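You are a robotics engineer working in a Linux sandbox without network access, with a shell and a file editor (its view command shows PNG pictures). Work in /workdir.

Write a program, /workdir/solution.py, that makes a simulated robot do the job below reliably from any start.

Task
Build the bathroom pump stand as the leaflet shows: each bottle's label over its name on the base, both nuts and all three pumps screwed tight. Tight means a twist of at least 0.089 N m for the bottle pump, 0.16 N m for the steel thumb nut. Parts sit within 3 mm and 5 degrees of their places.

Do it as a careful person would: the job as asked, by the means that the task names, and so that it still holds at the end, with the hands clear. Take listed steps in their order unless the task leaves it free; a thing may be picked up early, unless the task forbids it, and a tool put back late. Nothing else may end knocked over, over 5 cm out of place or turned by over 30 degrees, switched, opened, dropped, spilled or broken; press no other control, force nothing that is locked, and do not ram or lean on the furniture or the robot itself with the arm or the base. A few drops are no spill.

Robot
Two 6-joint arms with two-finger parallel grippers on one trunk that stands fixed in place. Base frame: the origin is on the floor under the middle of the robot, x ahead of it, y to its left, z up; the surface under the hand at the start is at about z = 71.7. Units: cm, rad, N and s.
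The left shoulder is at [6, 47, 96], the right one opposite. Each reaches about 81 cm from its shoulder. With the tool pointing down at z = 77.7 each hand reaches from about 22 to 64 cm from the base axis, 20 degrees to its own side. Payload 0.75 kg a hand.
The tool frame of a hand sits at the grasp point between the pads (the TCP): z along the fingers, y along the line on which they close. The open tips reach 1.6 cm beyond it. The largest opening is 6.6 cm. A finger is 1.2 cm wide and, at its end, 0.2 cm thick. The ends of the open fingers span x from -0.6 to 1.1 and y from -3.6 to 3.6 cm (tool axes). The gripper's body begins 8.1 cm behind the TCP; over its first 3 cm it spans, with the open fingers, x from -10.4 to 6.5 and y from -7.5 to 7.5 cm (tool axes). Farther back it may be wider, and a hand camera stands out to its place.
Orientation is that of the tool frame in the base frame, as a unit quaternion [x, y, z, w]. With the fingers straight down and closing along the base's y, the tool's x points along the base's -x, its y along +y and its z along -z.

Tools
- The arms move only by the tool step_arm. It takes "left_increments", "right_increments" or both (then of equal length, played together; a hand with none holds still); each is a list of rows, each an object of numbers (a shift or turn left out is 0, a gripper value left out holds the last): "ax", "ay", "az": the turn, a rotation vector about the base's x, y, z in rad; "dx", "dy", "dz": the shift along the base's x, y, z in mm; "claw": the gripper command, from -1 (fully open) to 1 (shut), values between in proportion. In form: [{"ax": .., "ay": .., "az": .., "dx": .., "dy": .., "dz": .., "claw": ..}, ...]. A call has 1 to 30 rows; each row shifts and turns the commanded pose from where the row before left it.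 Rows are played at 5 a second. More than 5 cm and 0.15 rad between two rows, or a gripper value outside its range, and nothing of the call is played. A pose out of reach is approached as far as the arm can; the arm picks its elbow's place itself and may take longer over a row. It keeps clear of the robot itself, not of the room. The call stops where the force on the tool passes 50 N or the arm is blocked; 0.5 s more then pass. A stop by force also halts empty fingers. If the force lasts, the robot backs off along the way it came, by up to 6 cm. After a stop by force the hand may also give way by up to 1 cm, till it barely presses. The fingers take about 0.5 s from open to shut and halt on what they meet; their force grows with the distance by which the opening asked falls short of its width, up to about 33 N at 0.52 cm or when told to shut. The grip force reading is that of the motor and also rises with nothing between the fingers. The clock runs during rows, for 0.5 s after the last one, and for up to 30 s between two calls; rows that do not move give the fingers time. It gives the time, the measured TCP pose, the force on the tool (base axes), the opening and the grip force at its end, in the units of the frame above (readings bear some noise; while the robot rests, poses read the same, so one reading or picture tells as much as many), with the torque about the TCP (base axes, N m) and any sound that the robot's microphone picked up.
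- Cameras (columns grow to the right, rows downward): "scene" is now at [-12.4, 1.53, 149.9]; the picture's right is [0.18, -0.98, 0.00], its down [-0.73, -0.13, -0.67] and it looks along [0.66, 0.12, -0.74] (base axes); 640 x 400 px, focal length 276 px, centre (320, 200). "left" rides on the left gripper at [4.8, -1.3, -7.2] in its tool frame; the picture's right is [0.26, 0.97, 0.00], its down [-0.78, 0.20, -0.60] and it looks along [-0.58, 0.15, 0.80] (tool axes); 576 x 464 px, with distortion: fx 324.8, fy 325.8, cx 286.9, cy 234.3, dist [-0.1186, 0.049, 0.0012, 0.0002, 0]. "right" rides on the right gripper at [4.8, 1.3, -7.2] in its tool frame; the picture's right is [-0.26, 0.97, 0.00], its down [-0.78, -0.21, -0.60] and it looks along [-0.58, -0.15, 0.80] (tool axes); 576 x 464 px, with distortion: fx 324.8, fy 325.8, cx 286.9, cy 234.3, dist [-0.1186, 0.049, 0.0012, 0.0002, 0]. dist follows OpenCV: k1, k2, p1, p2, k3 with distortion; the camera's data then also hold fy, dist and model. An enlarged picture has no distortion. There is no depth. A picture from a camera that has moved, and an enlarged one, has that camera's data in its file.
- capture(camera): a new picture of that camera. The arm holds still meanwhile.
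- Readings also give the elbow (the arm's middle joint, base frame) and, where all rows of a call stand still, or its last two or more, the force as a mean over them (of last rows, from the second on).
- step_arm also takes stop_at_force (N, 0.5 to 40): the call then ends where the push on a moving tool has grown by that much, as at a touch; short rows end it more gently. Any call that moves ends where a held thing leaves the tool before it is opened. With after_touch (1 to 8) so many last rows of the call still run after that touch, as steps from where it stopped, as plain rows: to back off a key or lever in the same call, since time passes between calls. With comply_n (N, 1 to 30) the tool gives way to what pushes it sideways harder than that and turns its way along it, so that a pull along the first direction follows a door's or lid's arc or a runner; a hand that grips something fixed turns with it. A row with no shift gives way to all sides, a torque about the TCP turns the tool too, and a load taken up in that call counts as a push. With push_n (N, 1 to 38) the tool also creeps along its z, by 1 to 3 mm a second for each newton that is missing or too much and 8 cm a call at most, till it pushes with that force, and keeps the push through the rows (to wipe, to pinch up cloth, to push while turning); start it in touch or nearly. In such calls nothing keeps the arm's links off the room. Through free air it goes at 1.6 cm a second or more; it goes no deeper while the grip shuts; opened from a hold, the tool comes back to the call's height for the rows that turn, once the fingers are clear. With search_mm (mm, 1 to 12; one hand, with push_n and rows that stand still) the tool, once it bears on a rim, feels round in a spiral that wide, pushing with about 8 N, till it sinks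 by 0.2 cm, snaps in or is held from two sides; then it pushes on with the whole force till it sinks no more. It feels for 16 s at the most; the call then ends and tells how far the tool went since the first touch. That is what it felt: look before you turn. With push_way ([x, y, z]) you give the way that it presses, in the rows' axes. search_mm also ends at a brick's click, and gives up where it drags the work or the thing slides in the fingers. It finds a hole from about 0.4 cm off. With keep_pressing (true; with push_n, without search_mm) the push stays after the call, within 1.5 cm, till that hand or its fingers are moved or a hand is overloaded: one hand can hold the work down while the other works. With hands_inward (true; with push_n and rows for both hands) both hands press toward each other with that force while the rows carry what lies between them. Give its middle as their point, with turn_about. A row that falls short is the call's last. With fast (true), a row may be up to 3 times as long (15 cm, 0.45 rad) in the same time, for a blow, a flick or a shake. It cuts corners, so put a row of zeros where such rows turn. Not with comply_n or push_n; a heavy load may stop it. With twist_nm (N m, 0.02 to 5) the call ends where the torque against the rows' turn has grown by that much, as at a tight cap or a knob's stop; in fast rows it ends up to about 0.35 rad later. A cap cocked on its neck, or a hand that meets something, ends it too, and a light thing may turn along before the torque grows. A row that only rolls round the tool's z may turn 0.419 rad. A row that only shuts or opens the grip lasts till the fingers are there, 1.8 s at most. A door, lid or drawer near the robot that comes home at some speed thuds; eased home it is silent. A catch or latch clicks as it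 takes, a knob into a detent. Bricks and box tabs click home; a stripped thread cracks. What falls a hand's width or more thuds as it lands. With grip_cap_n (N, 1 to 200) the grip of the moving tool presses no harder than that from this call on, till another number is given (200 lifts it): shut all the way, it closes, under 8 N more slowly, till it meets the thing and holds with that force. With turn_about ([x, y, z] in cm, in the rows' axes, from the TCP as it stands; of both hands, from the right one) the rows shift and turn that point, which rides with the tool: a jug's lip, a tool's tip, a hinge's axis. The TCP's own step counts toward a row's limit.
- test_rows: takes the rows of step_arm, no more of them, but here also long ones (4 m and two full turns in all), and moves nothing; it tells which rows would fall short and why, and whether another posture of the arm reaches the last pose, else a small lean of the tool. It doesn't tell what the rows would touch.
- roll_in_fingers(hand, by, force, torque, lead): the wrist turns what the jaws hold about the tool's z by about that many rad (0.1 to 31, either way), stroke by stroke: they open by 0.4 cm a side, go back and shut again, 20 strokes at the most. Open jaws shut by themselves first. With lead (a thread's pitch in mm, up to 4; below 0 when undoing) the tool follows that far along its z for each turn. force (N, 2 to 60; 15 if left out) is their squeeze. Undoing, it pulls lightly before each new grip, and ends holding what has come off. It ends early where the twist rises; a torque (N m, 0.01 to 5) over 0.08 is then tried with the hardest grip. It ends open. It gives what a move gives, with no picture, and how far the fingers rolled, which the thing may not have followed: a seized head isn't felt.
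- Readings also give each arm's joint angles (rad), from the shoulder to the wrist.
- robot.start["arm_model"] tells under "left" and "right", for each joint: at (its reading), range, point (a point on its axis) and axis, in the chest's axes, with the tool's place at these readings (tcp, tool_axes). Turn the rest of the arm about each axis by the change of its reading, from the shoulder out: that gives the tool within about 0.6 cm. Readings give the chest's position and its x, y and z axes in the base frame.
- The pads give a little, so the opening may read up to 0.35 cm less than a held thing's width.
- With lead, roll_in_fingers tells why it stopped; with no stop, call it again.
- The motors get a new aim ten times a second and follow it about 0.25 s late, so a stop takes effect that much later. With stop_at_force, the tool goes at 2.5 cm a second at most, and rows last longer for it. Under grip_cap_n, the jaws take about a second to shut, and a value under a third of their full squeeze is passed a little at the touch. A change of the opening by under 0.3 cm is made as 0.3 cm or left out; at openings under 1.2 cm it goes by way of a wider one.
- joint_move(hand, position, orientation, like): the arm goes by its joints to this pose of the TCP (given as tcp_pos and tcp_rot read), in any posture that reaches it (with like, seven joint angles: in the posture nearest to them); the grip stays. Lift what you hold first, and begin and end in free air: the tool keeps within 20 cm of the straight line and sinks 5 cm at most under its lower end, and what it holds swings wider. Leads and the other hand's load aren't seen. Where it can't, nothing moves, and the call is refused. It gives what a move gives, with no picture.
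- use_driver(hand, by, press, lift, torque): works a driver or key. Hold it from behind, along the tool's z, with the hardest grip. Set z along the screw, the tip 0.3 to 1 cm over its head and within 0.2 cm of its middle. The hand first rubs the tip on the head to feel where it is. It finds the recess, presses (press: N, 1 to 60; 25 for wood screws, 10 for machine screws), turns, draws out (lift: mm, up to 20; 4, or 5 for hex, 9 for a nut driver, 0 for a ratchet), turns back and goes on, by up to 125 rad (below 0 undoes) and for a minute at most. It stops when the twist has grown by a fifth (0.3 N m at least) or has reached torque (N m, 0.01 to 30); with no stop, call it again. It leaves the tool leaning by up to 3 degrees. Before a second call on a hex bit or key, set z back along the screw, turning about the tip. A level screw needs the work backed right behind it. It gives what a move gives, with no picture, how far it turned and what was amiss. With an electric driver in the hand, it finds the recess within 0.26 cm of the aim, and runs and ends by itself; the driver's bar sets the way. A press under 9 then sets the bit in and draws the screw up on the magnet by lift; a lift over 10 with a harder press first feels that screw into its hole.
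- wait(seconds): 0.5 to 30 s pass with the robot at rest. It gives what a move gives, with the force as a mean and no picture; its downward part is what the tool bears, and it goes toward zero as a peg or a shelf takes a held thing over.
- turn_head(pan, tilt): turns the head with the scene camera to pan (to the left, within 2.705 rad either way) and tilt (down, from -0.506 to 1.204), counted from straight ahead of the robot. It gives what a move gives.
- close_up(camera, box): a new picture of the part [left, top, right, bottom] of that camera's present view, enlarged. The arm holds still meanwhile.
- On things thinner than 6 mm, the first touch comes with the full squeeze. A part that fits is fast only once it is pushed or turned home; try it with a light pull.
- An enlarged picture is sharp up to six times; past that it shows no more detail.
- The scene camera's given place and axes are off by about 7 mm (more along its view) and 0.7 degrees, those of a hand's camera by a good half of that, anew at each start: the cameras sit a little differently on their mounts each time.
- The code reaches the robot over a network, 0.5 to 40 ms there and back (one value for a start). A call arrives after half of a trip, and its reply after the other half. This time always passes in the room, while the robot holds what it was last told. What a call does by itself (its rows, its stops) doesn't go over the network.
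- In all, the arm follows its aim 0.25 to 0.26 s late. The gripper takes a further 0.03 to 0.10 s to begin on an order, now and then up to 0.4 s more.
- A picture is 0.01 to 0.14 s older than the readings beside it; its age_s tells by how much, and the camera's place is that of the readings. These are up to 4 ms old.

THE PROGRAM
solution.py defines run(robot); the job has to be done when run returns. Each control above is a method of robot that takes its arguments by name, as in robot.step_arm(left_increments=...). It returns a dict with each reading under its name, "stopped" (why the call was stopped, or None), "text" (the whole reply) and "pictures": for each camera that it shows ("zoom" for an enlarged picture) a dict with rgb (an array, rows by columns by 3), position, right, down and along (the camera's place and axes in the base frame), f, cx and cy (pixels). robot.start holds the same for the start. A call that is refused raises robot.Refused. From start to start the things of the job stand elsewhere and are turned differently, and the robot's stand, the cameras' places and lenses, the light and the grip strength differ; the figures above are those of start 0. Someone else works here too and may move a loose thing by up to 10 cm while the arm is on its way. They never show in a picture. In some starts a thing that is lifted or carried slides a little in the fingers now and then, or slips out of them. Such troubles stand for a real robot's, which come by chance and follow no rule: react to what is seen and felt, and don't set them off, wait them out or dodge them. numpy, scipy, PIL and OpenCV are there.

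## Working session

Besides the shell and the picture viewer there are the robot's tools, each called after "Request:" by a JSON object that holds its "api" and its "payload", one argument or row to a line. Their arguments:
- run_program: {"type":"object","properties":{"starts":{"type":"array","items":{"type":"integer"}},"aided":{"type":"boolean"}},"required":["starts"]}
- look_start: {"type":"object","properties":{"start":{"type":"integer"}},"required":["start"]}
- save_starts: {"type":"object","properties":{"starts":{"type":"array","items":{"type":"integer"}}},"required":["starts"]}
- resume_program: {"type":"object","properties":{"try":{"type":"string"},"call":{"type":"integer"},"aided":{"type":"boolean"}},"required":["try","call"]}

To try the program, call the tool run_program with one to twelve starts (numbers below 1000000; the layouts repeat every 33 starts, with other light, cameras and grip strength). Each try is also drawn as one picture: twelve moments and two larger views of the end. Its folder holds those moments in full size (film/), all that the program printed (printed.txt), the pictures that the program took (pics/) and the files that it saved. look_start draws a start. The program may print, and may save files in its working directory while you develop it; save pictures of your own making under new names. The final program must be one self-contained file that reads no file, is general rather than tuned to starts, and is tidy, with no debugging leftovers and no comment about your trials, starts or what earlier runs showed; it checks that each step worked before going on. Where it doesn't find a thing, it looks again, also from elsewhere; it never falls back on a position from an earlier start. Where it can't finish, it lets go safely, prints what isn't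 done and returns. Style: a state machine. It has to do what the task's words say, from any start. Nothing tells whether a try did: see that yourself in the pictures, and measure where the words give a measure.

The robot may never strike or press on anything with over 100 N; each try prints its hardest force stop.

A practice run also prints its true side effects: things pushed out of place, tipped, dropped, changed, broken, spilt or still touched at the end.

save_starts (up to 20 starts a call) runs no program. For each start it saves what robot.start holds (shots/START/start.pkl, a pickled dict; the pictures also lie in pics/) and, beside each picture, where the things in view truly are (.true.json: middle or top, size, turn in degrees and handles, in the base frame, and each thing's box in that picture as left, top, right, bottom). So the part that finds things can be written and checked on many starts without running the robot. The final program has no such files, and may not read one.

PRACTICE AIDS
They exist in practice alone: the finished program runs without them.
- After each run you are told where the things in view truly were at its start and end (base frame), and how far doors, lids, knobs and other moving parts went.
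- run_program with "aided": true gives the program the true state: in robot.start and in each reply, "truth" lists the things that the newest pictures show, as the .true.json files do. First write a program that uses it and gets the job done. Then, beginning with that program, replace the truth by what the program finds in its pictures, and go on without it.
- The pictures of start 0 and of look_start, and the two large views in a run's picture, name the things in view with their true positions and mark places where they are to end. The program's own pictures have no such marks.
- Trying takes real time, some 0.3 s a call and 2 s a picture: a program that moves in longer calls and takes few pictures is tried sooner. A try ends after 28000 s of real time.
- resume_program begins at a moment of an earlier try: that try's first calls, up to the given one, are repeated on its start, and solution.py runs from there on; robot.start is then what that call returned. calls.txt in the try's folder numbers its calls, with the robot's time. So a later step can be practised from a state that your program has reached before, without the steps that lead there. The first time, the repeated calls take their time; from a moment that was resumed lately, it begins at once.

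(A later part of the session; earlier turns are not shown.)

```bash
cd /workdir && cat src/h_eyes.py
```

```text
class Driver:
    """Moves the arms along planned ways, one at a time while the other is parked."""

    PADS, LEEWAY = shift(PAD_X / 2, 0, 1), np.array([0.04, 0.04, 0.11, 0.025, 0.025, 0.025])

    def __init__(self, rig, planner):
        self.rig, self.planner = rig, planner

    @staticmethod
    def pass_through(arm, tool, offsets):
        """Goes straight from one shift of this tool pose to the next."""
        corners, path = [arm.tool] + [pose(offset) @ tool for offset in offsets], []
        for a, b in zip(corners, corners[1:]):
            path += path[-1:] + arm.line(a, b, np.clip(norm(b[:3, 3] - a[:3, 3]) / 4, 0.6, 1.8))
        arm.follow(path)

    def withdraw(self, arm):
        """Draws the hand out to free air; where no way is known, lifts it with the joints that have play."""
        way = self.planner.escape(arm)
        if way:
            self.pass_through(arm, arm.tool, way)
        else:
            slope = arm.jacobian(arm.q) * np.c_[[1, 1, 1, 15, 15, 15]]
            stiffness = np.diag(np.where(arm.slack(arm.q)[:6] < 0.1, 1e4, 10))
            arm.follow(arm.sweep(arm.q, arm.q + 4 * np.linalg.solve(slope.T @ slope + stiffness, slope[2]), 1.0))

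    def get_clear(self, arm):
        obstacles = self.planner.world.solids(arm.load and arm.load.thing)
        if self.planner.room(arm, arm.q, arm.opening, obstacles, load=arm.load) < 0.6 * FREE:
            self.withdraw(arm)

    def park(self, arm):
        if np.abs(arm.q - PARK).max() > 0.2:
            self._travel(arm, PARK)

    def travel(self, arm, q):
        for other in self.rig.arms:
            if other is not arm:
                self.park(other)
        self._travel(arm, q)

    def _travel(self, arm, q):
        self.get_clear(arm)
        postures = q is not None and (self.planner.travel(arm, q) or self.planner.travel(arm, q, 1.8))
        if not postures:
            raise Mishap("the arm finds no free way")
        arm.glide(postures)

    def reach(self, arm, tool, way):
        """Leads the open hand in along its way, to this tool pose."""
        near = unit(way[0]) * min(2.5, norm(way[0]))
        if norm(way[0]) > 3.5:
            self.pass_through(arm, tool, [near])
        arm.steer(self.PADS, pose(near) @ tool @ self.PADS, self.LEEWAY * (1, 1, 3, 1, 1, 1), 0.18, 3)
        arm.follow(arm.line(arm.tool, pose(0.04 * near) @ tool, 0.7), free=False)
        short = norm(arm.tool[:3, 3] - tool[:3, 3])
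        arm.take_stock()
        if short > 0.6:
            arm.follow(arm.line(arm.tool, nudged(arm.tool, 0.6 / short * difference(tool, arm.tool)), 0.3), free=False)
            if norm(arm.tool[:3, 3] - tool[:3, 3]) > short - 0.2:
                raise Mishap("the fingers have met something")
        misses = (arm.steer(self.PADS, tool @ self.PADS, k * self.LEEWAY, k * 0.1, 4) for k in (1, 1.6))
        if all(norm(miss[:3]) > 0.27 for miss in misses):
            raise Mishap("the fingers don't get to their place")


# ---------------------------------------------------------------------------------------------
# Looking for things and at them
# ---------------------------------------------------------------------------------------------

def warmth(colours):
    """How much more red than blue these colours are."""
    colours = np.asarray(colours)
    return np.median((colours[:, 0] - colours[:, 2]) / (colours[:, 0] + colours[:, 2] + 10))


def lettering(view, face, others):
    """How strongly a bottle's face shows lines of print, or None if the view doesn't show it well."""
    x, z = np.meshgrid(np.linspace(-1.55, 1.55, 40), np.linspace(8.0, 3.6, 56))
    points = put(face, np.stack([x, np.full_like(x, -BOTTLE_HALF), z], -1))
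    if unit(points[28, 20] - view.eye) @ face[:3, 1] < 0.3 or not view.shows(points[::5, ::13].reshape(-1, 3), others).all():
        return None
    light = cv2.blur(np.log(view.sample(view.project(points)).sum(2) + 30), (7, 1))
    return np.sqrt(np.mean(cv2.morphologyEx(light, cv2.MORPH_BLACKHAT, np.ones((11, 1))) ** 2))


def spout_evidence(where, view, others):
    """How much a view speaks for, or against, the straight edges of a pump's spout at this pose."""
    axis = put(where, spaced((0, -1.2, SPOUT_Z), (0, -2.7, SPOUT_Z), 0.1))
    across = np.cross(where[:3, 1], unit(view.eye - axis[0]))
    tip = put(where, (0, 0.35 - SPOUT_END, SPOUT_Z)) + np.outer(np.linspace(-0.2, 0.2, 5), unit(across))
    total, others = 0, others + [PUMP_BODY.solid.at(where)]
    for line, outward, weight in ((axis, unit(across), 1), (axis, -unit(across), 1), (tip, -where[:3, 1], 0.5)):
        shown = view.shows(line + 0.4 * outward, others)
        if shown.sum() > 2:
            strip = np.log(view.sample(view.project(line[shown, None] + np.outer(np.arange(0.2, 0.57, 0.04), outward))) + 20)
            rise = strip[:, 2:] - strip[:, :-2]
            sharpness = norm(rise.mean(0), axis=1).max() / (norm(rise.std(0), axis=1).mean() + 0.03)
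            total += weight * shown.mean() * norm(across) * (sharpness - 1.5) / (sharpness + 0.75)
    return total


def spout_turn(where, views, others, trust=0.0):
    """The pump's pose turned about its axis to where the views show the spout; trust speaks for no turn."""
    return where @ turn_z(max(np.arange(-52, 53) * 0.06, key=lambda angle: trust * np.exp(-30 * angle ** 2)
                              + sum(spout_evidence(where @ turn_z(angle), view, others) for view in views)))


class Eyes:
    """Takes pictures, and keeps the world up to date with what they show."""

    def __init__(self, rig, world, driver):
        self.rig, self.world, self.driver, self.planner = rig, world, driver, driver.planner
        self.lenses = rig.robot.start["pictures"]
        self.scene_reading, self.scene_error = camera_pose(self.lenses["scene"]), EYE
        self.overview, self.refuted, self.stand_seen, self.drift = None, [], None, None

    def turn_head(self, tilt):
        self.rig.call("turn_head", pan=0.0, tilt=tilt)
        self.scene_reading = camera_pose(self.rig.call("capture", camera="scene")["pictures"]["scene"])

    def _enlarge(self, name, middle, share):
        size = np.array(self.lenses[name]["rgb"].shape[1::-1])
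        low = np.clip(middle - share * size / 2, 0, (1 - share) * size)
        box = np.r_[low, np.minimum(low + share * size, size)].tolist()
        return self.rig.call("close_up", camera=name, box=box)["pictures"]["zoom"]

    def _picture(self, name, camera, points, margin):
        """A picture that shows these points as large as is of use."""
        whole = View(self.lenses[name], camera)
        pixels, scale = np.clip(whole.project(points), 0, whole.size), whole.f / norm(points.mean(0) - whole.eye)
        share = ((np.ptp(pixels, axis=0) + 2 * margin * scale) / whole.size).max()
        return self._enlarge(name, (pixels.min(0) + pixels.max(0)) / 2, min(1.0, max(share, scale / 45, 1 / 6)))

    def _arms(self):
        """The arms' solids, which hide things from the scene camera."""
        return [solid for arm in self.rig.arms for solid in
                arm.parts(arm.q, arm.opening) + [FOREARM_SOLID.at(arm.frames(arm.q)[0] @ turn_y(0.2))]]

    def hand(self, arm, points, margin=2.5):
        camera = arm.camera(arm.q)
        return View(self._picture(arm.side, camera, points, margin), camera, arm.parts(arm.q, arm.opening)[:1])

    def scene(self, points, margin=2.5):
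        camera = self.scene_reading @ self.scene_error
        return View(self._picture("scene", camera, points, margin), camera, self._arms())

    def survey(self):
        """One fine picture of the whole table, put together from enlarged parts."""
        whole = View(self.lenses["scene"], self.scene_reading @ self.scene_error)
        pixels = whole.project(box_corners((*ZONE[0], self.world.table), (*ZONE[1], self.world.table + 14)))
        low, high = np.clip([pixels.min(0), pixels.max(0)], 0, whole.size)
        share = whole.f / 900
        tile = share * whole.size
        columns, rows = (spaced([a + t / 2], [b - t / 2], 0.85 * t)[:, 0] for a, b, t in zip(low, high, tile))
        parts = [self._enlarge("scene", np.array([x, y]), share) for y in rows for x in columns]
        self.overview = View(stitch(parts), whole.camera, self._arms())
        return self.overview

    def look_at(self, points, distance, others, wish, arms=None, margin=2.5, room=3.0):
        """Brings a hand's camera to where it sees these points; gives its view, or None."""
        for arm in arms or sorted(self.rig.arms, key=lambda a: norm(a.shoulder - points.mean(0))):
            q = self.planner.viewpoint(arm, points, distance, others, wish, room)
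            if q is not None:
                self.driver.travel(arm, q)
                return self.hand(arm, points, margin)
        return None

    def _search(self, thing, rests, views, zone, count=8, demand=1.0):
        """Fits the thing wherever the views suggest it; gives the credible poses, the best first."""
        kind, world = thing.kind, self.world
        shape, members = world.stand() if thing is world.base else (kind.sketch, [thing])
        others = world.solids(*members, *(world.mounted if thing is world.base else []))
        rivals = [t for t in world.things if t.solid and t not in members and t.slot is None
                  and {t.kind.name, kind.name} != {"nut", "pump"}]
        twins, found = [t for t in rivals if t.kind is kind and thing in world.pumps], []
        charts = [Chart(view, zone, world.table, others) for view in views]
        fits = [(score, Fit(shape, where, views, kind.spread(where), 0.5, others))
                for score, where in candidates(CREASED_BOTTLE if shape is BOTTLE else shape, rests, charts, count)]
        for rank, (score, fit) in enumerate(sorted(fits, key=lambda pair: -pair[0] - pair[1].quality)):
            if rank < 3 and fit.quality > 0.3:
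                fit = refitted(fit, shape, views, kind.spread(fit.pose), others)
            shown = fit.count / max(1, sum(len(shape.outline(fit.pose, view.camera)[0]) for view in views))
            solid = shape.solid.at(fit.pose)
            if (fit.quality > demand * kind.quality + 0.2 * max(0, 0.7 - shown) and shown > 0.3
                    and not any(solid.clashes(t.solid) for t in rivals)
                    and not any(solid.hides(t.solid.cores, views[0].eye).mean() > 0.45 for t in twins)
                    and self._is_new(thing, fit.pose, self.refuted)):
                found.append((score + fit.quality, fit.pose))
        return [where for _, where in sorted(found, key=lambda pair: -pair[0])]

    def _is_new(self, thing, where, refuted=()):
        """Tells whether a pose is neither that of a thing of the same kind nor one that has been refuted."""
        taken = [(t.kind, t.pose) for t in self.world.parts if t.solid and t is not thing] + list(refuted)
        return not any(kind is thing.kind and norm(difference(where, other)) < 1.5 for kind, other in taken)

    def _adopt(self, thing, where):
        """Takes a newly found pose; what looks alike from both sides keeps about its last heading."""
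        if thing.last_pose is not None and thing.kind.name in ("base", "holder"):
            where = max((where, where @ turn_z(PI)), key=lambda m: np.sum(m[:3, :3] * thing.last_pose[:3, :3]))
        thing.set_pose(where)
        if thing is self.world.base:
            self.stand_seen = levelled(where)
            self.world.move(thing, self.stand_seen)
        if thing is self.world.plate and abs(where[2, 3] - self.world.table - REST_HEIGHT) < 0.7:
            self.world.rest = REST.solid.at(where @ shift(z=-REST_HEIGHT))

    def find(self, view, things, zone=ZONE):
        """Searches a view for those of these things that are lost; at last a weak likeness does for large ones."""
        small = [t for t in things if t in self.world.nuts + self.world.pumps]
        large = [t for t in things if t not in small]
        for group, demand, sought in ((0, 1, large), (1, 1, large), (0, 0.8, large), (0, 1, small), (1, 1, small)):
            failed, lost = set(), [t for t in sought if t.pose is None and group < len(t.kind.rests)]
            while any(t.kind not in failed for t in lost):
                thing = next(t for t in lost if t.kind not in failed)
                found = self._search(thing, thing.kind.rests[group], [view], zone, demand=demand)
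                lost.remove(thing)
                if found:
                    self._adopt(thing, found[0])
                    failed.clear()
                else:
                    failed.add(thing.kind)
                    lost.append(thing)

    def _find_on_stand(self):
        """Looks in the free slots for each lost part that has been handled."""
        world = self.world
        lost = [t for t in world.parts if t.pose is None and t.moves]
        views = lost and [self.scene(FINISHED_STAND.at(world.base.pose).points, 1.5)]
        for thing in lost:
            for slot in {round(slot[0, 3]): slot for slot in world.slots(thing)[0][::-1]}.values():
                seen = self._fit_mounted(thing, world.base.pose @ slot, views)
                if seen is not None and self._is_new(thing, seen, self.refuted):
                    thing.set_pose(seen)
                    break

    def review(self):
        """Looks over the table: drops what is no longer there, finds what is lost, notes where it is bare."""
        world, view = self.world, self.survey()
        if world.base.solid and not self._track_stand(view):
            world.base.lose()
        self.find(view, [world.base])
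        held = [arm.load.thing for arm in self.rig.arms if arm.load]
        for thing in [t for t in [world.holder, world.leaflet] + world.loose if t.solid and t not in held]:
            shape = thing.kind.sketch
            fit = Fit(shape, thing.pose, [view], (0.4, 0.4, 0.1, 0.02, 0.02, 0.03), 0.7, world.solids(thing))
            if fit.count > 0.5 * len(shape.outline(thing.pose, view.camera)[0]):
                if fit.quality < 0.6 * thing.kind.quality or norm(difference(fit.pose, thing.pose)) > 1.0:
                    thing.lose()
        if world.base.solid:
            self._find_on_stand()
        self.find(view, world.things)
        points = world.grid + UP * world.table
        shown = view.shows(points, world.solids())
        world.unseen = np.where(view.shows(points + UP, world.solids()), 0.1, 1.0)
        if world.base.solid:
            tints = view.look_up(points[shown]) + 1
            tints /= tints.sum(1, keepdims=True)
            near = norm(points[shown] - world.base.pose[:3, 3], axis=1).argsort()[:250]
            world.bare[shown] |= norm(tints - np.median(tints[near], 0), axis=1) < 0.025

    def explore(self, thing):
        """Looks with a hand's camera where a lost thing is most likely to be hidden."""
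        world = self.world
        points, solids = world.grid + UP * (world.table + 1), world.solids()
        anchor = next((t.last_pose[:3, 3] for t in (thing, world.holder, world.base) if t.last_pose is not None),
< truncated lines 269-280 >
...0))

    def _locate(self, thing, views):
        """Finds the exact pose of a thing that is near where it was thought; tells whether it is there."""
        kind, others, on_stand = thing.kind, self.world.solids(thing), self.world.on_stand(thing.pose)
        seen = self._fit_mounted(thing, thing.pose, views) if on_stand else None
        if seen is not None:
            thing.set_pose(seen)
            return True
        fits = [Fit(kind.sketch, thing.pose, views, LOOSE if on_stand else kind.spread(thing.pose), 0.8, others)]
        for rests in kind.rests:
            if max(fit.quality for fit in fits) > kind.quality + 0.12:
                break
            found = self._search(thing, rests, views[:2], (thing.pose[:2, 3] - 6, thing.pose[:2, 3] + 6), 4, 0.85)
            found.sort(key=lambda where: norm(where[:3, 3] - thing.pose[:3, 3]) // 2.5)
            fits += [Fit(kind.sketch, where, views, kind.spread(where), 0.3, others) for where in found[:1]]
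        fit = max(fits, key=lambda f: f.quality)
        if fit.quality < 0.85 * kind.quality or not self._is_new(thing, fit.pose):
            return False
        if kind.name == "pump":
            fit = Fit(PUMP, spout_turn(fit.pose, views, others), views, LOOSE, 0.2, others)
        self._adopt(thing, fit.pose)
        return True

    def _read_label(self, bottle, views):
        """Turns the bottle's pose to its label; gives the faces that are still in question."""
        faces, others = [bottle.pose @ turn for turn in turned(EYE, 2 * PI, PI / 2)], self.world.solids(bottle)
        band = np.vstack([put(face, [(x, -BOTTLE_HALF, z) for x in (-1.2, 0, 1.2) for z in (9.3, 10.2)]) for face in faces])
        colours = [colour for view in views for colour in view.look_up(band, self.world.solids())]
        bottle.warmth = warmth(colours) if colours else bottle.warmth
        readings = [[mark for mark in (lettering(view, face, others) for view in views) if mark is not None] for face in faces]
        marks = np.array([np.mean(reading) if reading else np.nan for reading in readings])
        open_faces = [face for face, mark in zip(faces, marks) if not mark < 0.025]
        if np.nan_to_num(marks).max() > 0.045 or not np.isnan(marks).any():
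            open_faces = [faces[np.nanargmax(marks)]]
        bottle.set_pose(open_faces[0])
        bottle.front_known = len(open_faces) == 1
        if bottle.front_known:
            fits = [Fit(bottle.shape, bottle.pose @ turn_z(yaw), views, bottle.kind.spread(bottle.pose), 0.3, others)
                    for yaw in (0, -0.08, 0.08)]
            bottle.set_pose(max(fits, key=lambda fit: fit.quality).pose)
        return [] if bottle.front_known else open_faces

    def examine(self, thing):
        """Looks at a thing closely from two or more sides, and loses it if it isn't there."""
        world, views = self.world, []
        faces = [thing.pose @ turn for turn in turned(EYE, 2 * PI, PI / 2)] if thing in world.bottles else []

        def wish(toward, _):
            cost = 1.5 * np.abs(toward[..., 2] - 0.85)
            for earlier in views:
                apart = norm(toward - unit(earlier.eye - thing.solid.points.mean(0)), axis=-1)
                cost = cost + 7 * np.clip(1 - apart / 0.7, 0, 1)
            return cost - sum(1.5 * (toward @ face[:3, 1] < -0.4) for face in faces)

        while len(views) < (5 if faces else 2):
            points = thing.solid.points[::len(thing.solid.points) // 40]
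            view = self.look_at(points, thing.kind.distance, world.solids(thing), wish)
            views += [view] if view else []
            if (len(views) > 1 or not view) and not self._locate(thing, views or [self.scene(points)]):
                self.refuted.append((thing.kind, thing.pose))
                thing.lose()
                return
            if len(views) > 1 and thing in world.bottles:
                faces = self._read_label(thing, views)
            if not view:
                break
        thing.examined = True
        if world.holder.solid and thing is not world.holder:
            self.adjust(world.holder, views, (0.4, 0.4, 0.2, 0.003, 0.003, 0.02), 60)

    def adjust(self, thing, views, spread, least=15):
        """Corrects a thing's pose a little; tells False if it should show in these views and doesn't."""
        fit = Fit(thing.shape, thing.pose, views, spread, 0.5, self.world.solids(thing))
        if fit.count >= least and fit.quality > 0.8 * thing.kind.quality:
            self._adopt(thing, fit.pose)
            return True
        return fit.count < least

    def _track_stand(self, view):
        """Follows the stand in a view of the scene camera; tells False if it should show and doesn't."""
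        shape, members = self.world.stand()
        others, last = self.world.solids(*members), shift(z=self.world.table - self.stand_seen[2, 3]) @ self.stand_seen

        def fitted(guess):
            return Fit(shape, guess, [view], (1, 1, 0.003, 1e-4, 1e-4, 0.08), 0.6, others)

        fit = fitted(last)
        if fit.count < 90:
            return True
        if fit.quality < 0.66:
            guesses = [last @ shift(x, y) for x, y in ((0.7, 0), (-0.7, 0), (0, 0.7), (0, -0.7))]
            if fit.quality < 0.5:
                chart = Chart(view, (last[:2, 3] - 7, last[:2, 3] + 7), self.world.table)
                rests = turned(pose(axes=last[:3, :3]) @ turn_z(-0.42), 0.87, 0.03)
                guesses += [where for _, where in candidates(shape, rests, [chart], 4)]
            fit = max([fit] + [fitted(guess) for guess in guesses], key=lambda f: f.quality + 0.03 * (f is fit))
        if fit.quality > 0.38:
            self._adopt(self.world.base, fit.pose)
        return fit.quality > 0.38

    def see_stand(self, arm, spot):
        """Finds where the stand is for this arm, above all at this spot; gives both cameras' views."""
        world, load = self.world, arm.load and arm.load.thing
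        if load:
            world.move(load, arm.tool @ inv(arm.load.grasp.tool))
        if not (self.drift and self.drift.holds_for(arm)):
            self.drift = Drift(arm)
        points = FINISHED_STAND.at(world.base.pose).points
        far, near = self.scene(np.vstack([points, load.solid.points]) if load else points, 0.5), self.hand(arm, points, 20)
        if not self._track_stand(far):
            raise Mishap("the stand isn't where it was")
        seen, (shape, members) = self.stand_seen, world.stand()
        fit = Fit(shape, nudged(seen, self.drift.nudge), [near], (0.15, 0.15, 0.05, 0.002, 0.002, 0.006), 0.45,
                  world.solids(*members), spot)
        if fit.count > 15 and fit.quality > 0.5:
            self.drift.add(seen, fit, difference(fit.pose, seen), spot, (0.04, 0.04, 0.08, 0.01, 0.01, 0.004))
        if load:
            fit = self._fit_swing(arm, far, seen @ inv(nudged(seen, self.drift.nudge)), (0.2, 0.2, 0.04))
            if fit:
                self.drift.add(seen, fit, difference(load.pose, fit.pose), spot, (0.05, 0.05, 0.08, 0.03, 0.03, 0.004))
        world.move(world.base, nudged(seen, self.drift.nudge))
        far.camera = world.base.pose @ inv(seen) @ far.camera
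        return [near, far]

    def _fit_mounted(self, thing, guess, views):
        """The pose of a part that should be on the stand, or None if it isn't there."""
        others, spread = self.world.solids(thing), (0.15, 0.15, 0.3, 0.03, 0.03, 0.08)
        if thing in self.world.pumps:
            foot = shift(z=self.world.table - guess[2, 3]) @ levelled(guess)
            starts = [guess] + [foot @ shift(z=PUMP_SEAT + rise) for rise in (0, PUMP_TRAVEL)]
            starts += [foot @ turn @ shift(0, -0.2, SEAT + BOTTLE_TOP + 0.1) @ turn_x(0.12) @ turn.T
                       for turn in turned(EYE, 2 * PI, PI / 4)]
            fits = [Fit(PUMP_BODY, start, views, (*spread[:5], 0.001), 0.4, others) for start in starts]
            guess = spout_turn(max(fits, key=lambda f: f.quality + 0.05 * (f is fits[0])).pose, views, others, 0.6)
        fit = Fit(thing.kind.shape, guess, views, spread, 0.3 if thing in self.world.pumps else 0.4, others)
        return fit.pose if fit.quality > 0.75 * thing.kind.quality else None

    def see_mounted(self, arm, thing):
        local = inv(self.world.base.pose) @ thing.pose
        views = self.see_stand(arm, thing.pose)
        return self._fit_mounted(thing, self.world.base.pose @ local, views)

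    def misplaced(self):
        """The mounted parts that the scene camera doesn't find in their places."""
        views = [self.scene(FINISHED_STAND.at(self.world.base.pose).points, 0.5)]
        seen = {thing: self._fit_mounted(thing, thing.pose, views) for thing in self.world.mounted}
        return [thing for thing, where in seen.items() if where is None or self.world.slot_at(thing, where) is None]

    def see_load(self, arm):
        """Finds how the thing in the hand sits in the fingers."""
        (thing, grasp, *_), tool = arm.load, arm.tool
        if not arm.holds:
            raise Mishap(f"the {thing.name} has left the fingers")
        self.world.move(thing, tool @ inv(grasp.tool))
        kind, others, pads = thing.kind, self.world.solids(thing), tool @ Driver.PADS
        view, best = self.hand(arm, thing.solid.points, 1.0), None
        for slip, tilt in ((0, 0), (0.7, 0), (0, 0.15), (0, -0.15), (0.5, 0.3), (0.5, -0.3), (0, 0.5), (0, -0.5)):
            guess = shift(z=-slip) @ pads @ turn_y(tilt) @ inv(pads) @ thing.pose
            fit = Fit(thing.shape, guess, [view], (0.3, 0.1, 0.3, 0.02, 0.06, 0.03), 0.5, others, pads)
            if best is None or fit.quality > max(best.quality + 0.12, 0.9 * kind.quality):
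                best = fit
            if best.quality > kind.quality:
                break
        if best.quality < 0.55 * kind.quality:
            raise Mishap(f"the {thing.name} sits oddly in the fingers")
        self._set_load(arm, best.pose)
        if thing in self.world.pumps:
            self._fit_swing(arm, self.scene(thing.solid.points), EYE, (0.4, 0.4, 0.3))

    def _set_load(self, arm, where):
        self.world.move(arm.load.thing, where)
        arm.load = arm.load._replace(grasp=arm.load.grasp._replace(tool=inv(where) @ arm.tool))

    def _fit_swing(self, arm, view, error, spread):
        """Fits the load in a view with this error, and notes how a long one has swung in the fingers; or None."""
        thing, pads = arm.load.thing, error @ arm.tool @ Driver.PADS
        long = thing in self.world.bottles + self.world.pumps
        pivot = pose(pads[:3, 3]) @ turn_z(heading(pads[:3, 1]))
        spread += (0.05, 0.012, 0.012) if long else (0.008, 0.008, 0.01)
        fits = [Fit(thing.shape, pivot @ turn_x(swing) @ inv(pivot) @ error @ thing.pose, [view], spread, 0.5,
                    self.world.solids(thing), pivot) for swing in ((0, -0.05, 0.05) if long else (0,))]
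        fit = max(fits, key=lambda f: f.quality + 0.04 * (f is fits[0]))
        if fit.count < (35 if long else 15) or fit.quality < 0.56:
            return None
        if long:
            swing, pads = difference(fit.pose, error @ thing.pose) * (0, 0, 0, 1, 1, 0), arm.tool @ Driver.PADS
            self._set_load(arm, nudged(pads, swing) @ inv(pads) @ thing.pose)
        return fit

    def calibrate(self):
        """Finds the errors of arms and cameras from sights of the base; tells whether they agree."""
        world, free = self.world, (3, 3, 3, 0.15, 0.15, 0.15)
        for arm in self.rig.arms:
            arm.set_errors(np.zeros(len(ERROR_SPREAD)))
        calibration, views = Calibration(self.rig.arms, levelled(world.base.pose)), []
        points, others = world.base.solid.points[::25], world.solids(world.base)
        for arm in self.rig.arms:
            postures = []

            def wish(toward, joints):
                apart = [norm((joints - q) * (1.5, 1, 1, 1.2, 1, 0.5), axis=-1) for q in postures]
                return 6 * np.clip(0.68 - toward[..., 2], 0, 1) - 4 * np.min(apart + [0 * joints[..., 0] + 1.3], 0)

            while len(postures) < 12 and sum(sight[0] is arm for sight in calibration.sights) < 8:
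                view = self.look_at(points, 36, others, wish, [arm], 5, 6)
                if not view:
                    return False
                postures.append(arm.q)
                zone = calibration.base[:2, 3] - 9, calibration.base[:2, 3] + 9
                rests = turned(pose(axes=calibration.base[:3, :3]) @ turn_z(-0.21), 0.45, 0.03)
                starts = [calibration.base] + [m for _, m in candidates(BASE, rests, [Chart(view, zone, world.table)], 3)]
                fit = max((Fit(BASE, start, [view], free, 1.3) for start in starts), key=lambda f: f.quality)
                if fit.quality > 0.55:
                    calibration.sights.append(calibration.sight(arm, arm.reading, view, fit))
                    views.append((view, fit.pose))
                    calibration.update()
            self.driver.park(arm)
        fit = Fit(BASE, world.base.pose, [self.scene(points)], free, 0.5, others)
        if (len(views) < 12 or np.median(norm(calibration.misfits(), axis=1)) > 4 or fit.quality < 0.5
                or norm(np.cross(unit(fit.pose[:3, 3] - self.overview.eye), world.base.pose[:3, 3] - fit.pose[:3, 3])) > 0.3):
            return False
        self._correct_scene(fit, calibration.base)
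        for thing in world.things:
            thing.lose()
        world.table, world.rest = calibration.base[2, 3], None
        self.stand_seen = calibration.base @ self._read_base(views)
        world.base.set_pose(self.stand_seen)
        return True

    def _correct_scene(self, fit, truth):
        """Corrects the scene camera's pose so that what it saw as this fit lies at its true pose."""
        camera = self.scene_reading @ self.scene_error
        slope = lever(camera, pose(fit.pose[:3, 3]))
        weight = 0.1 * slope.T @ fit.information
        prior = np.diag(1 / np.square([0.7, 0.7, 0.9, 0.012, 0.012, 0.012]))
        change = np.linalg.solve(weight @ slope + prior, weight @ difference(truth, fit.pose))
        self.scene_error = inv(self.scene_reading) @ nudged(camera, change)

    def _read_base(self, views):
        """Reads the coloured names, which lie in the pockets' back halves; gives the turn to the base's front."""
        def tint(x, y):
            strip = spaced((x - 1.7, y, POCKET_FLOOR + 0.05), (x + 1.7, y, POCKET_FLOOR + 0.05), 0.3)
            return warmth([colour for view, where in views
                           for colour in view.look_up(put(where, strip), [BASE.solid.at(where)])] or [np.ones(3)])

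        places = np.array([-POCKET_PITCH, 0, POCKET_PITCH])
        tints = {side: [tint(side * x, side * 1.5) for x in places] for side in (1, -1)}
        side = max(tints, key=lambda key: np.ptp(tints[key]))
        self.world.pockets = list(places[np.argsort(tints[side])])
        return turn_z(0 if side == 1 else PI)
```

```bash
cd /workdir && cat src/f_world.py
```

```text
# ---------------------------------------------------------------------------------------------
# What is known about the things on the table
# ---------------------------------------------------------------------------------------------

ZONE = ((19, -64), (82, 70))
SEAT, NUT_SEAT, NUT_TRAVEL, PUMP_SEAT, PUMP_TRAVEL = 0.8, POST_TOP + PLATE_THICKNESS, 0.62, 12.85, 0.8
FINISHED_STAND = Solid.around([box_corners((-12.8, -3.35, 0), (12.8, 3.35, POCKET_FLOOR)),
                               box_corners((-12.8, -2.6, 0), (12.8, 2.6, 14)),
                               box_corners((-7.8, -3, 14), (7.8, 1.5, PUMP_SEAT + PUMP_TOP))], 1.0)
UPRIGHT, LOOSE = (0.6, 0.6, 0.2, 0.01, 0.01, 0.1), (0.6, 0.6, 0.6, 0.15, 0.15, 0.15)


def pump_lying(height, lean=0.0):
    return shift(z=height) @ turn_y(PI / 2 + lean) @ shift(z=-0.8) @ turn_z(PI)


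def is_perched(slot):
    """Tells whether a pump at this pose on the base hangs on the rim of its bottle's neck."""
    return slot[2, 2] > 0.95 and slot[2, 3] + 3 * norm(slot[:2, 2]) > PUMP_SEAT + PUMP_TRAVEL + 0.6


class Kind:
    """A sort of thing: how it looks and how it may rest on the table.

    rests holds groups of resting poses, the likeliest first. A fit counts from the given quality
    on, and the thing is looked at from the given distance.
    """

    def __init__(self, name, shape, quality, distance, *rests, sketch=None):
        self.name, self.shape, self.sketch = name, shape, sketch or shape
        self.quality, self.distance, self.rests = quality, distance, rests

    def spread(self, where):
        """How far a pose found by the search may be off."""
        return LOOSE if self.name == "pump" or (self.name == "bottle" and where[2, 2] < 0.99) else UPRIGHT


EYE = np.eye(4)
KINDS = {kind.name: kind for kind in (
    Kind("leaflet", LEAFLET, 0.68, 45, turned(turn_z(-2.7), 2.3, 0.025)),
    Kind("holder", HOLDER, 0.62, 40,
         turned(EYE, PI, 0.06) + turned(shift(z=11.25) @ turn_y(PI / 2) @ shift(z=-5.35), 2 * PI, 0.1),
         turned(shift(z=4.47) @ turn_x(1.76), 2 * PI, 0.06) + turned(shift(z=10.7) @ turn_x(PI), PI, 0.06)),
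    Kind("base", BASE, 0.6, 36, turned(EYE, PI, 0.045)),
    Kind("plate", PLATE, 0.7, 34, turned(shift(z=REST_HEIGHT), PI, 0.045), turned(EYE, PI, 0.045)),
    Kind("bottle", BOTTLE, 0.62, 28, turned(EYE, PI / 2, 0.17),
         [rest for height, lean in ((2.3, 0), (3.8, 0.3), (3.8, -0.2))
          for rest in turned(shift(z=height) @ turn_y(PI / 2 + lean) @ shift(z=-6), 2 * PI, 0.09)]),
    Kind("nut", NUT, 0.74, 21, [EYE], [shift(z=0.6)]),
    Kind("pump", PUMP, 0.58, 27, [rest for height in (1.42, 2.05) for rest in turned(pump_lying(height), 2 * PI, 0.05)],
         [rest for height, lean in ((2.8, 0), (1.5, 0.15), (1.9, -0.15), (2.9, 0.17), (2.6, -0.2))
          for rest in turned(pump_lying(height, lean), 2 * PI, 0.06)], sketch=PUMP_SKETCH))}


class Thing:
    """A thing on the table. Its pose is None while it is lost; slot is its pose on the base."""

    def __init__(self, kind, name=None):
        self.kind, self.name = KINDS[kind], name or kind
        self.last_pose, self.warmth, self.moves = None, 0.0, 0
        self.twisted, self.caught = 0.0, False
        self.lose()

    def lose(self):
        self.pose, self.solid = None, None
        self.doubt()

    def doubt(self):
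        """Keeps no more of what is known about the thing than roughly where it is."""
        self.slot, self.examined, self.tight = None, False, False
        self.front_known = self.kind.name != "bottle"

    def set_pose(self, where):
        self.pose, self.last_pose, self.solid = where, where, self.kind.shape.solid.at(where)

    @property
    def shape(self):
        return LABELLED_BOTTLE if self.kind.name == "bottle" and self.front_known else self.kind.shape

    @property
    def done(self):
        return self.slot is not None and (self.tight or self.kind.name in ("bottle", "plate"))


class World:
    def __init__(self, shoulder_height):
        self.table, self.deck, self.rest = 72.0, DECK.at(shift(z=shoulder_height)), None
        self.leaflet, self.holder, self.base, self.plate = (Thing(n) for n in ("leaflet", "holder", "base", "plate"))
        self.bottles = [Thing("bottle", name + " bottle") for name in ("body wash", "conditioner", "shampoo")]
        self.nuts, self.pumps = [Thing("nut") for _ in range(2)], [Thing("pump") for _ in range(3)]
        self.steps = [self.bottles, [self.plate], self.nuts, self.pumps]
        self.parts = sum(self.steps, [])
        self.things = [self.leaflet, self.holder, self.base] + self.parts
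        self.pockets, self.holder_home = [POCKET_PITCH, 0, -POCKET_PITCH], None
        xs, ys = (np.arange(low + 2, high, 2.0) for low, high in zip(*ZONE))
        self.grid, self.grid_shape = np.array(list(itertools.product(xs, ys, [0.0]))), (len(xs), len(ys))
        self.unseen, self.bare = np.ones(len(self.grid)), np.zeros(len(self.grid), bool)

    def solids(self, *left_out):
        left_out += tuple(self.riders()) if self.holder in left_out else ()
        things = [t.solid for t in self.things if t.solid and t not in left_out]
        return things + [self.deck] + ([self.rest] if self.rest else [])

    @property
    def mounted(self):
        return [t for t in self.parts if t.slot is not None]

    @property
    def loose(self):
        return [t for t in self.parts if t.slot is None and t.solid]

    @property
    def holder_away(self):
        if self.holder_home is None or self.holder.pose is None:
            return self.holder_home is not None
        return norm(difference(self.holder.pose, self.holder_home) * (1, 1, 1, 10, 10, 10)) > 2.5

    def riders(self):
        """The small parts that lie in the holder and go where it goes."""
        small = [t for t in self.nuts + self.pumps if t.solid and self.holder.solid]
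        return [t for t in small
                if (np.abs(put(inv(self.holder.pose) @ t.pose, (0, 0, 0.8)) - 5 * UP) < (10.5, 4.6, 4.2)).all()]

    def body(self, thing):
        """The solid that moves with a thing, in its own frame."""
        if thing is not self.holder:
            return thing.kind.shape.solid
        pieces = [put(inv(thing.pose) @ t.pose, piece) for t in self.riders() for piece in t.kind.shape.pieces]
        return Solid.around(HOLDER.pieces + pieces, HOLDER.step)

    def move(self, thing, where):
        """Moves a thing together with what is on it."""
        for rider in self.riders() if thing is self.holder else []:
            rider.set_pose(where @ inv(thing.pose) @ rider.pose)
        for part in self.mounted if thing is self.base else []:
            part.set_pose(where @ part.slot)
        thing.set_pose(where)

    def mount(self, thing, slot):
        thing.slot, thing.examined = slot, True
        thing.set_pose(self.base.pose @ slot)

    @contextlib.contextmanager
    def supposing(self, moved=(), gone=(), finished=False):
        """Within this, some things are moved or gone, and the stand may be as good as finished."""
        saved = [dict(vars(t)) for t in self.things]
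        for thing, where in moved:
            self.move(thing, where)
        for thing in gone:
            thing.solid = None
        if finished:
            self.base.solid = FINISHED_STAND.at(self.base.pose)
        try:
            yield
        finally:
            for thing, state in zip(self.things, saved):
                vars(thing).update(state)

    def stand(self):
        """The shape of the base with the bottles and the plate that are on it, and those things."""
        members = [t for t in self.mounted if t.kind.name in ("bottle", "plate")]
        return Shape.joined([(BASE, EYE)] + [(t.kind.shape, t.slot) for t in members]), members + [self.base]

    def slots(self, thing):
        """The poses, in the base's frame, in which this thing may be let go, with a cost for each."""
        if thing is self.holder:
            return [inv(self.base.pose) @ (thing.pose if self.holder_home is None else self.holder_home)], [0]
        if thing in self.bottles:
            return [shift(self.pockets[self.bottles.index(thing)], 0, SEAT)], [0]
        if thing is self.plate:
            return [shift(z=POST_TOP) @ turn_z(yaw) for yaw in (0, PI)], [0, 0]
        if thing in self.nuts:
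            places, z = (-POST_X, POST_X), NUT_SEAT + NUT_TRAVEL
        else:
            places, z = self.pockets, PUMP_SEAT + PUMP_TRAVEL
        taken = [t.slot[0, 3] for t in self.mounted if t.kind is thing.kind and t is not thing]
        slots = [shift(x, 0, z) @ turn for x in places if all(abs(x - other) > 1 for other in taken)
                 for turn in turned(EYE, 2 * PI, PI / 12)]
        return slots, [0.08 * abs(slot[0, 3]) + 0.3 * (slot[0, 0] < 0.99) for slot in slots]

    def slot_at(self, thing, where):
        """The slot in which a thing seen at this pose sits, or None."""
        local = inv(self.base.last_pose) @ where
        for slot in self.slots(thing)[0]:
            if thing in self.pumps and is_perched(local) and norm(local[:2, 3] - slot[:2, 3]) < 1:
                return local
            if thing in self.nuts + self.pumps:
                height = np.clip(local[2, 3], NUT_SEAT if thing in self.nuts else PUMP_SEAT, slot[2, 3])
                slot = shift(slot[0, 3], 0, height) @ turn_z(heading(local[:3, 0]))
            if (np.abs(difference(local, slot)) < (0.3, 0.3, 0.35, 0.09, 0.09, 0.08)).all():
                return slot
        return None

    def on_stand(self, where):
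        """Tells whether a thing at this pose stands in the base or sits on it."""
        x, y, z = put(inv(self.base.last_pose), where[:3, 3])
        return abs(x) < POST_X + 1 and abs(y) < 1 and z > 0.3 and where[2, 2] > 0.95

    def spots(self, thing, origin):
        """The poses on bare table in which a thing that lay at origin may be put down, with a cost for each."""
        def same_side_up(lying, step):
            return max((lying @ turn for turn in turned(EYE, 2 * PI, step)), key=lambda m: m[2, :3] @ origin[2, :3])

        rests = [same_side_up(pump_lying(COLLAR_RADIUS) @ shift(z=2), PI / 12) if thing in self.pumps else EYE]
        if thing in self.bottles and origin[2, 2] < 0.7:
            rests.append(same_side_up(shift(z=BOTTLE_HALF) @ turn_y(PI / 2) @ shift(z=-7), PI / 2))
        if thing is self.holder:
            rests = [pose((0, 0, origin[2, 3] - HOLDER.solid.at(origin).low[2]), origin[:3, :3])]
        turns = [turn for rest in rests for turn in turned(rest, 2 * PI, PI / 2 if thing in self.nuts else PI / 6)]
        body, others = self.body(thing), self.solids(thing)
        outlines = [body.at(turn).points[::len(body.points) // 50] for turn in turns]
        vacated = thing.solid.distance(self.grid + UP * (self.table + 0.3)) < 2.5
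        bare = cv2.erode((self.bare | vacated).reshape(self.grid_shape).astype(np.uint8), np.ones((3, 3)))
        poses, costs = [], []
        for x, y in itertools.product(np.arange(25, 62, 4), np.arange(-60, 58, 4)):
            for turn, outline in zip(turns, outlines):
                points = outline + (x, y, self.table)
                cells = np.round((points - self.grid[0])[:, :2] / 2).astype(int)
                if (cells >= 0).all() and (cells < bare.shape).all() and bare[tuple(cells.T)].all():
                    low, high = points.min(0) - 6, points.max(0) + 6
                    gap = min([6] + [o.distance(points).min() for o in others if (high > o.low).all() and (low < o.high).all()])
                    if gap > 2:
                        poses.append(shift(x, y, self.table) @ turn)
                        costs.append(0.3 * (6 - gap) + 0.015 * norm(poses[-1][:3, 3] - self.base.pose[:3, 3]))
        return poses, costs
```

```bash
cd /workdir && sed -n 262,284p src/h_eyes.py; cat src/d_search.py
```

```text
            world.bare[shown] |= norm(tints - np.median(tints[near], 0), axis=1) < 0.025

    def explore(self, thing):
        """Looks with a hand's camera where a lost thing is most likely to be hidden."""
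        world = self.world
        points, solids = world.grid + UP * (world.table + 1), world.solids()
        anchor = next((t.last_pose[:3, 3] for t in (thing, world.holder, world.base) if t.last_pose is not None),
                      points.mean(0))
        outside = np.min([solid.distance(points) for solid in solids], 0) > 0.3
        weight = world.unseen * outside * np.exp(-norm(points - anchor, axis=1) / 14)
        heaps = cv2.GaussianBlur(weight.reshape(world.grid_shape), (0, 0), 2.5).ravel()
        middle = points[(heaps * weight ** 0.2).argmax()]
        wanted = norm(points - middle, axis=1) < 9
        wanted &= weight > 0.3 * weight[wanted].max()
        world.unseen[wanted] *= 0.4
        view = self.look_at(points[wanted], 33, solids, lambda toward, _: 2 * (1 - toward[..., 2]), margin=12)
        if view:
            world.unseen[view.shows(points, solids, 40) & (norm(points - middle, axis=1) < 14)] *= 0.1
            self.find(view, world.things, (middle[:2] - 20, middle[:2] + 20))

    def _locate(self, thing, views):
        """Finds the exact pose of a thing that is near where it was thought; tells whether it is there."""
        kind, others, on_stand = thing.kind, self.world.solids(thing), self.world.on_stand(thing.pose)


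class Chart:
    """A view's edges and dark places, laid onto level planes over the table."""

    CELL, LEVEL, WAYS, MARGIN = 0.4, 1.2, 28, 70
    DARK, HIDDEN = 1 << 28, 1 << 29

    def __init__(self, view, zone, table, others=()):
        self.view, self.table = view, table
        self.solids = view.screens + list(others)
        self.corner = np.array([zone[0][0], zone[1][1]])
        self.columns, self.rows = (np.subtract(zone[1], zone[0]) / self.CELL).astype(int) + 1
        blur = 0.4 * self.CELL / 2 * view.f / (view.eye[2] - table)
        self.image = cv2.GaussianBlur(view.smooth, (0, 0), blur) if blur > 0.8 else view.smooth
        self.layers, self.answers = {}, {}

    def place(self, row, column):
        return np.array([self.corner[0] + self.CELL * column, self.corner[1] - self.CELL * row, self.table])

    def _hidden(self, z):
        """Marks the pixels in which something else stands before the plane at this height."""
        mask = np.zeros(self.image.shape[:2], np.uint8)
        for solid in self.solids:
            for piece in solid.pieces:
                corners = put(solid.where, piece)
                if corners[:, 2].max() > z + 0.3:
                    corners[:, 2] = np.maximum(corners[:, 2], z)
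                    pixels = np.clip(self.view.project(corners), -2e4, 2e4).astype(np.int32)
                    cv2.fillConvexPoly(mask, cv2.convexHull(pixels), 255)
        return mask

    def _layer(self, level):
        """For each cell a bit for each way in which it gets brighter there, and two more bits."""
        view, step = self.view, self.CELL / 2
        x, y, z = self.place(-self.MARGIN, -self.MARGIN) + UP * level * self.LEVEL
        lens = np.array([[view.f, 0, view.centre[0]], [0, view.f, view.centre[1]], [0, 0, 1]])
        plane = lens @ inv(view.camera)[:3] @ np.array([[step, 0, x], [0, -step, y], [0, 0, z], [0, 0, 1]])
        size = 2 * (self.columns + 2 * self.MARGIN), 2 * (self.rows + 2 * self.MARGIN)

        def flat(image, outside=0):
            return cv2.warpPerspective(image, plane, size, flags=cv2.INTER_LINEAR | cv2.WARP_INVERSE_MAP,
                                       borderValue=outside)

        image = flat(self.image)
        dx, dy = cv2.Sobel(image, -1, 1, 0), cv2.Sobel(image, -1, 0, 1)
        ones = np.ones((1, 3), np.float32)
        strong = cv2.transform(dx * dx + dy * dy, ones) > 55 ** 2
        way = cv2.phase(cv2.transform(dx, ones), cv2.transform(dy, ones)) * (self.WAYS / (2 * PI)) + 0.5
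        bits = strong * (1 << way.astype(np.int32) % self.WAYS)
        bits = bits[1:-1:2] | bits[2::2] | bits[:-2:2]
        bits = bits[:, 1:-1:2] | bits[:, 2::2] | bits[:, :-2:2]
        behind = np.add.outer(plane[2, 1] * np.arange(size[1]), plane[2, 0] * np.arange(size[0])) + plane[2, 2] < 1
        hidden = (cv2.dilate(flat(self._hidden(z), 255), np.ones((3, 3))) > 0) | behind
        bits |= self.DARK * (flat(view.dark)[1:-1:2, 1:-1:2] > 0.5)
        return np.where(hidden[1:-1:2, 1:-1:2], self.HIDDEN, bits)

    def _answer(self, level, wanted):
        """3 where the wanted bits are found, 0 where they are missing, 1 where the cell is hidden."""
        if (level, wanted) not in self.answers:
            if level not in self.layers:
                self.layers[level] = self._layer(level)
            layer = self.layers[level]
            self.answers[level, wanted] = (layer & wanted > 0) * np.uint8(3) + (layer == self.HIDDEN)
        return self.answers[level, wanted]

    def score(self, shape, rest, first, last):
        """For each cell of these rows, how well the shape in this resting pose fits there."""
        middle = self.place((first + last) / 2, self.columns / 2)
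        where, above = pose(middle) @ rest, pose(self.view.eye) @ turn_x(PI)
        place, _, normal, tone = shape.outline(where, above)
        if not len(place) or place[:, 2].max() > self.view.eye[2] - 2:
            return np.zeros((last - first, self.columns), np.float32)
        way = np.round(np.arctan2(*-normal.T[::-1]) * self.WAYS / (2 * PI)).astype(int)
        rising, falling = (sum(1 << (way + turn + k) % self.WAYS for k in (-1, 0, 1)) for turn in (0, self.WAYS // 2))
        wanted = rising * (tone >= 0) + falling * (tone <= 0)
        some = np.linspace(0, len(place) - 1, min(len(place), 85 - len(shape.dark))).astype(int)
        place = np.vstack([place[some], put(where, shape.dark)])
        wanted = np.r_[wanted[some], np.full(len(shape.dark), self.DARK)]
        level = np.round((place[:, 2] - self.table) / self.LEVEL).astype(int)
        sight = place - self.view.eye
        place = self.view.eye + sight * ((self.table + level * self.LEVEL - self.view.eye[2]) / sight[:, 2])[:, None]
        offset = np.round((place - middle)[:, :2] * (1, -1) / self.CELL - 0.5).astype(int)
        offset = np.clip(offset + self.MARGIN, 0, 2 * self.MARGIN - 1)
        total = np.zeros((last - first, self.columns), np.uint8)
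        for height, bits, (column, row) in zip(level.tolist(), wanted.tolist(), offset.tolist()):
            total += self._answer(height, bits)[first + row:last + row, column:column + self.columns]
        return total * np.float32(1 / (3 * len(place)))


def candidates(shape, rests, charts, count):
    """The poses in which the shape fits best on these charts of one zone, with their scores."""
    chart = charts[0]
    best = np.zeros((chart.rows, chart.columns), np.float32)
    which = np.zeros(best.shape, int)
    strip = 0.6 * (chart.view.eye[2] - chart.table) / chart.CELL
    bounds = np.linspace(0, chart.rows, int(chart.rows / strip) + 2).astype(int)
    for first, last in zip(bounds, bounds[1:]):
        for index, rest in enumerate(rests):
            score = sum(c.score(shape, rest, first, last) for c in charts) / len(charts)
            which[first:last][score > best[first:last]] = index
            best[first:last] = np.maximum(best[first:last], score)
    for c in charts:
        c.answers.clear()
    result = []
    for _ in range(count):
        row, column = np.unravel_index(best.argmax(), best.shape)
        if best[row, column] < 0.4:
            break
        result.append((best[row, column], pose(chart.place(row, column)) @ rests[which[row, column]]))
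        best[max(row - 3, 0):row + 4, max(column - 3, 0):column + 4] = 0
    return result


def turned(rest, span, step):
    """A resting pose turned about the vertical through a span of angles."""
    return [turn_z(yaw) @ rest for yaw in np.linspace(0, span, int(span / step + 0.5), endpoint=False)]
```

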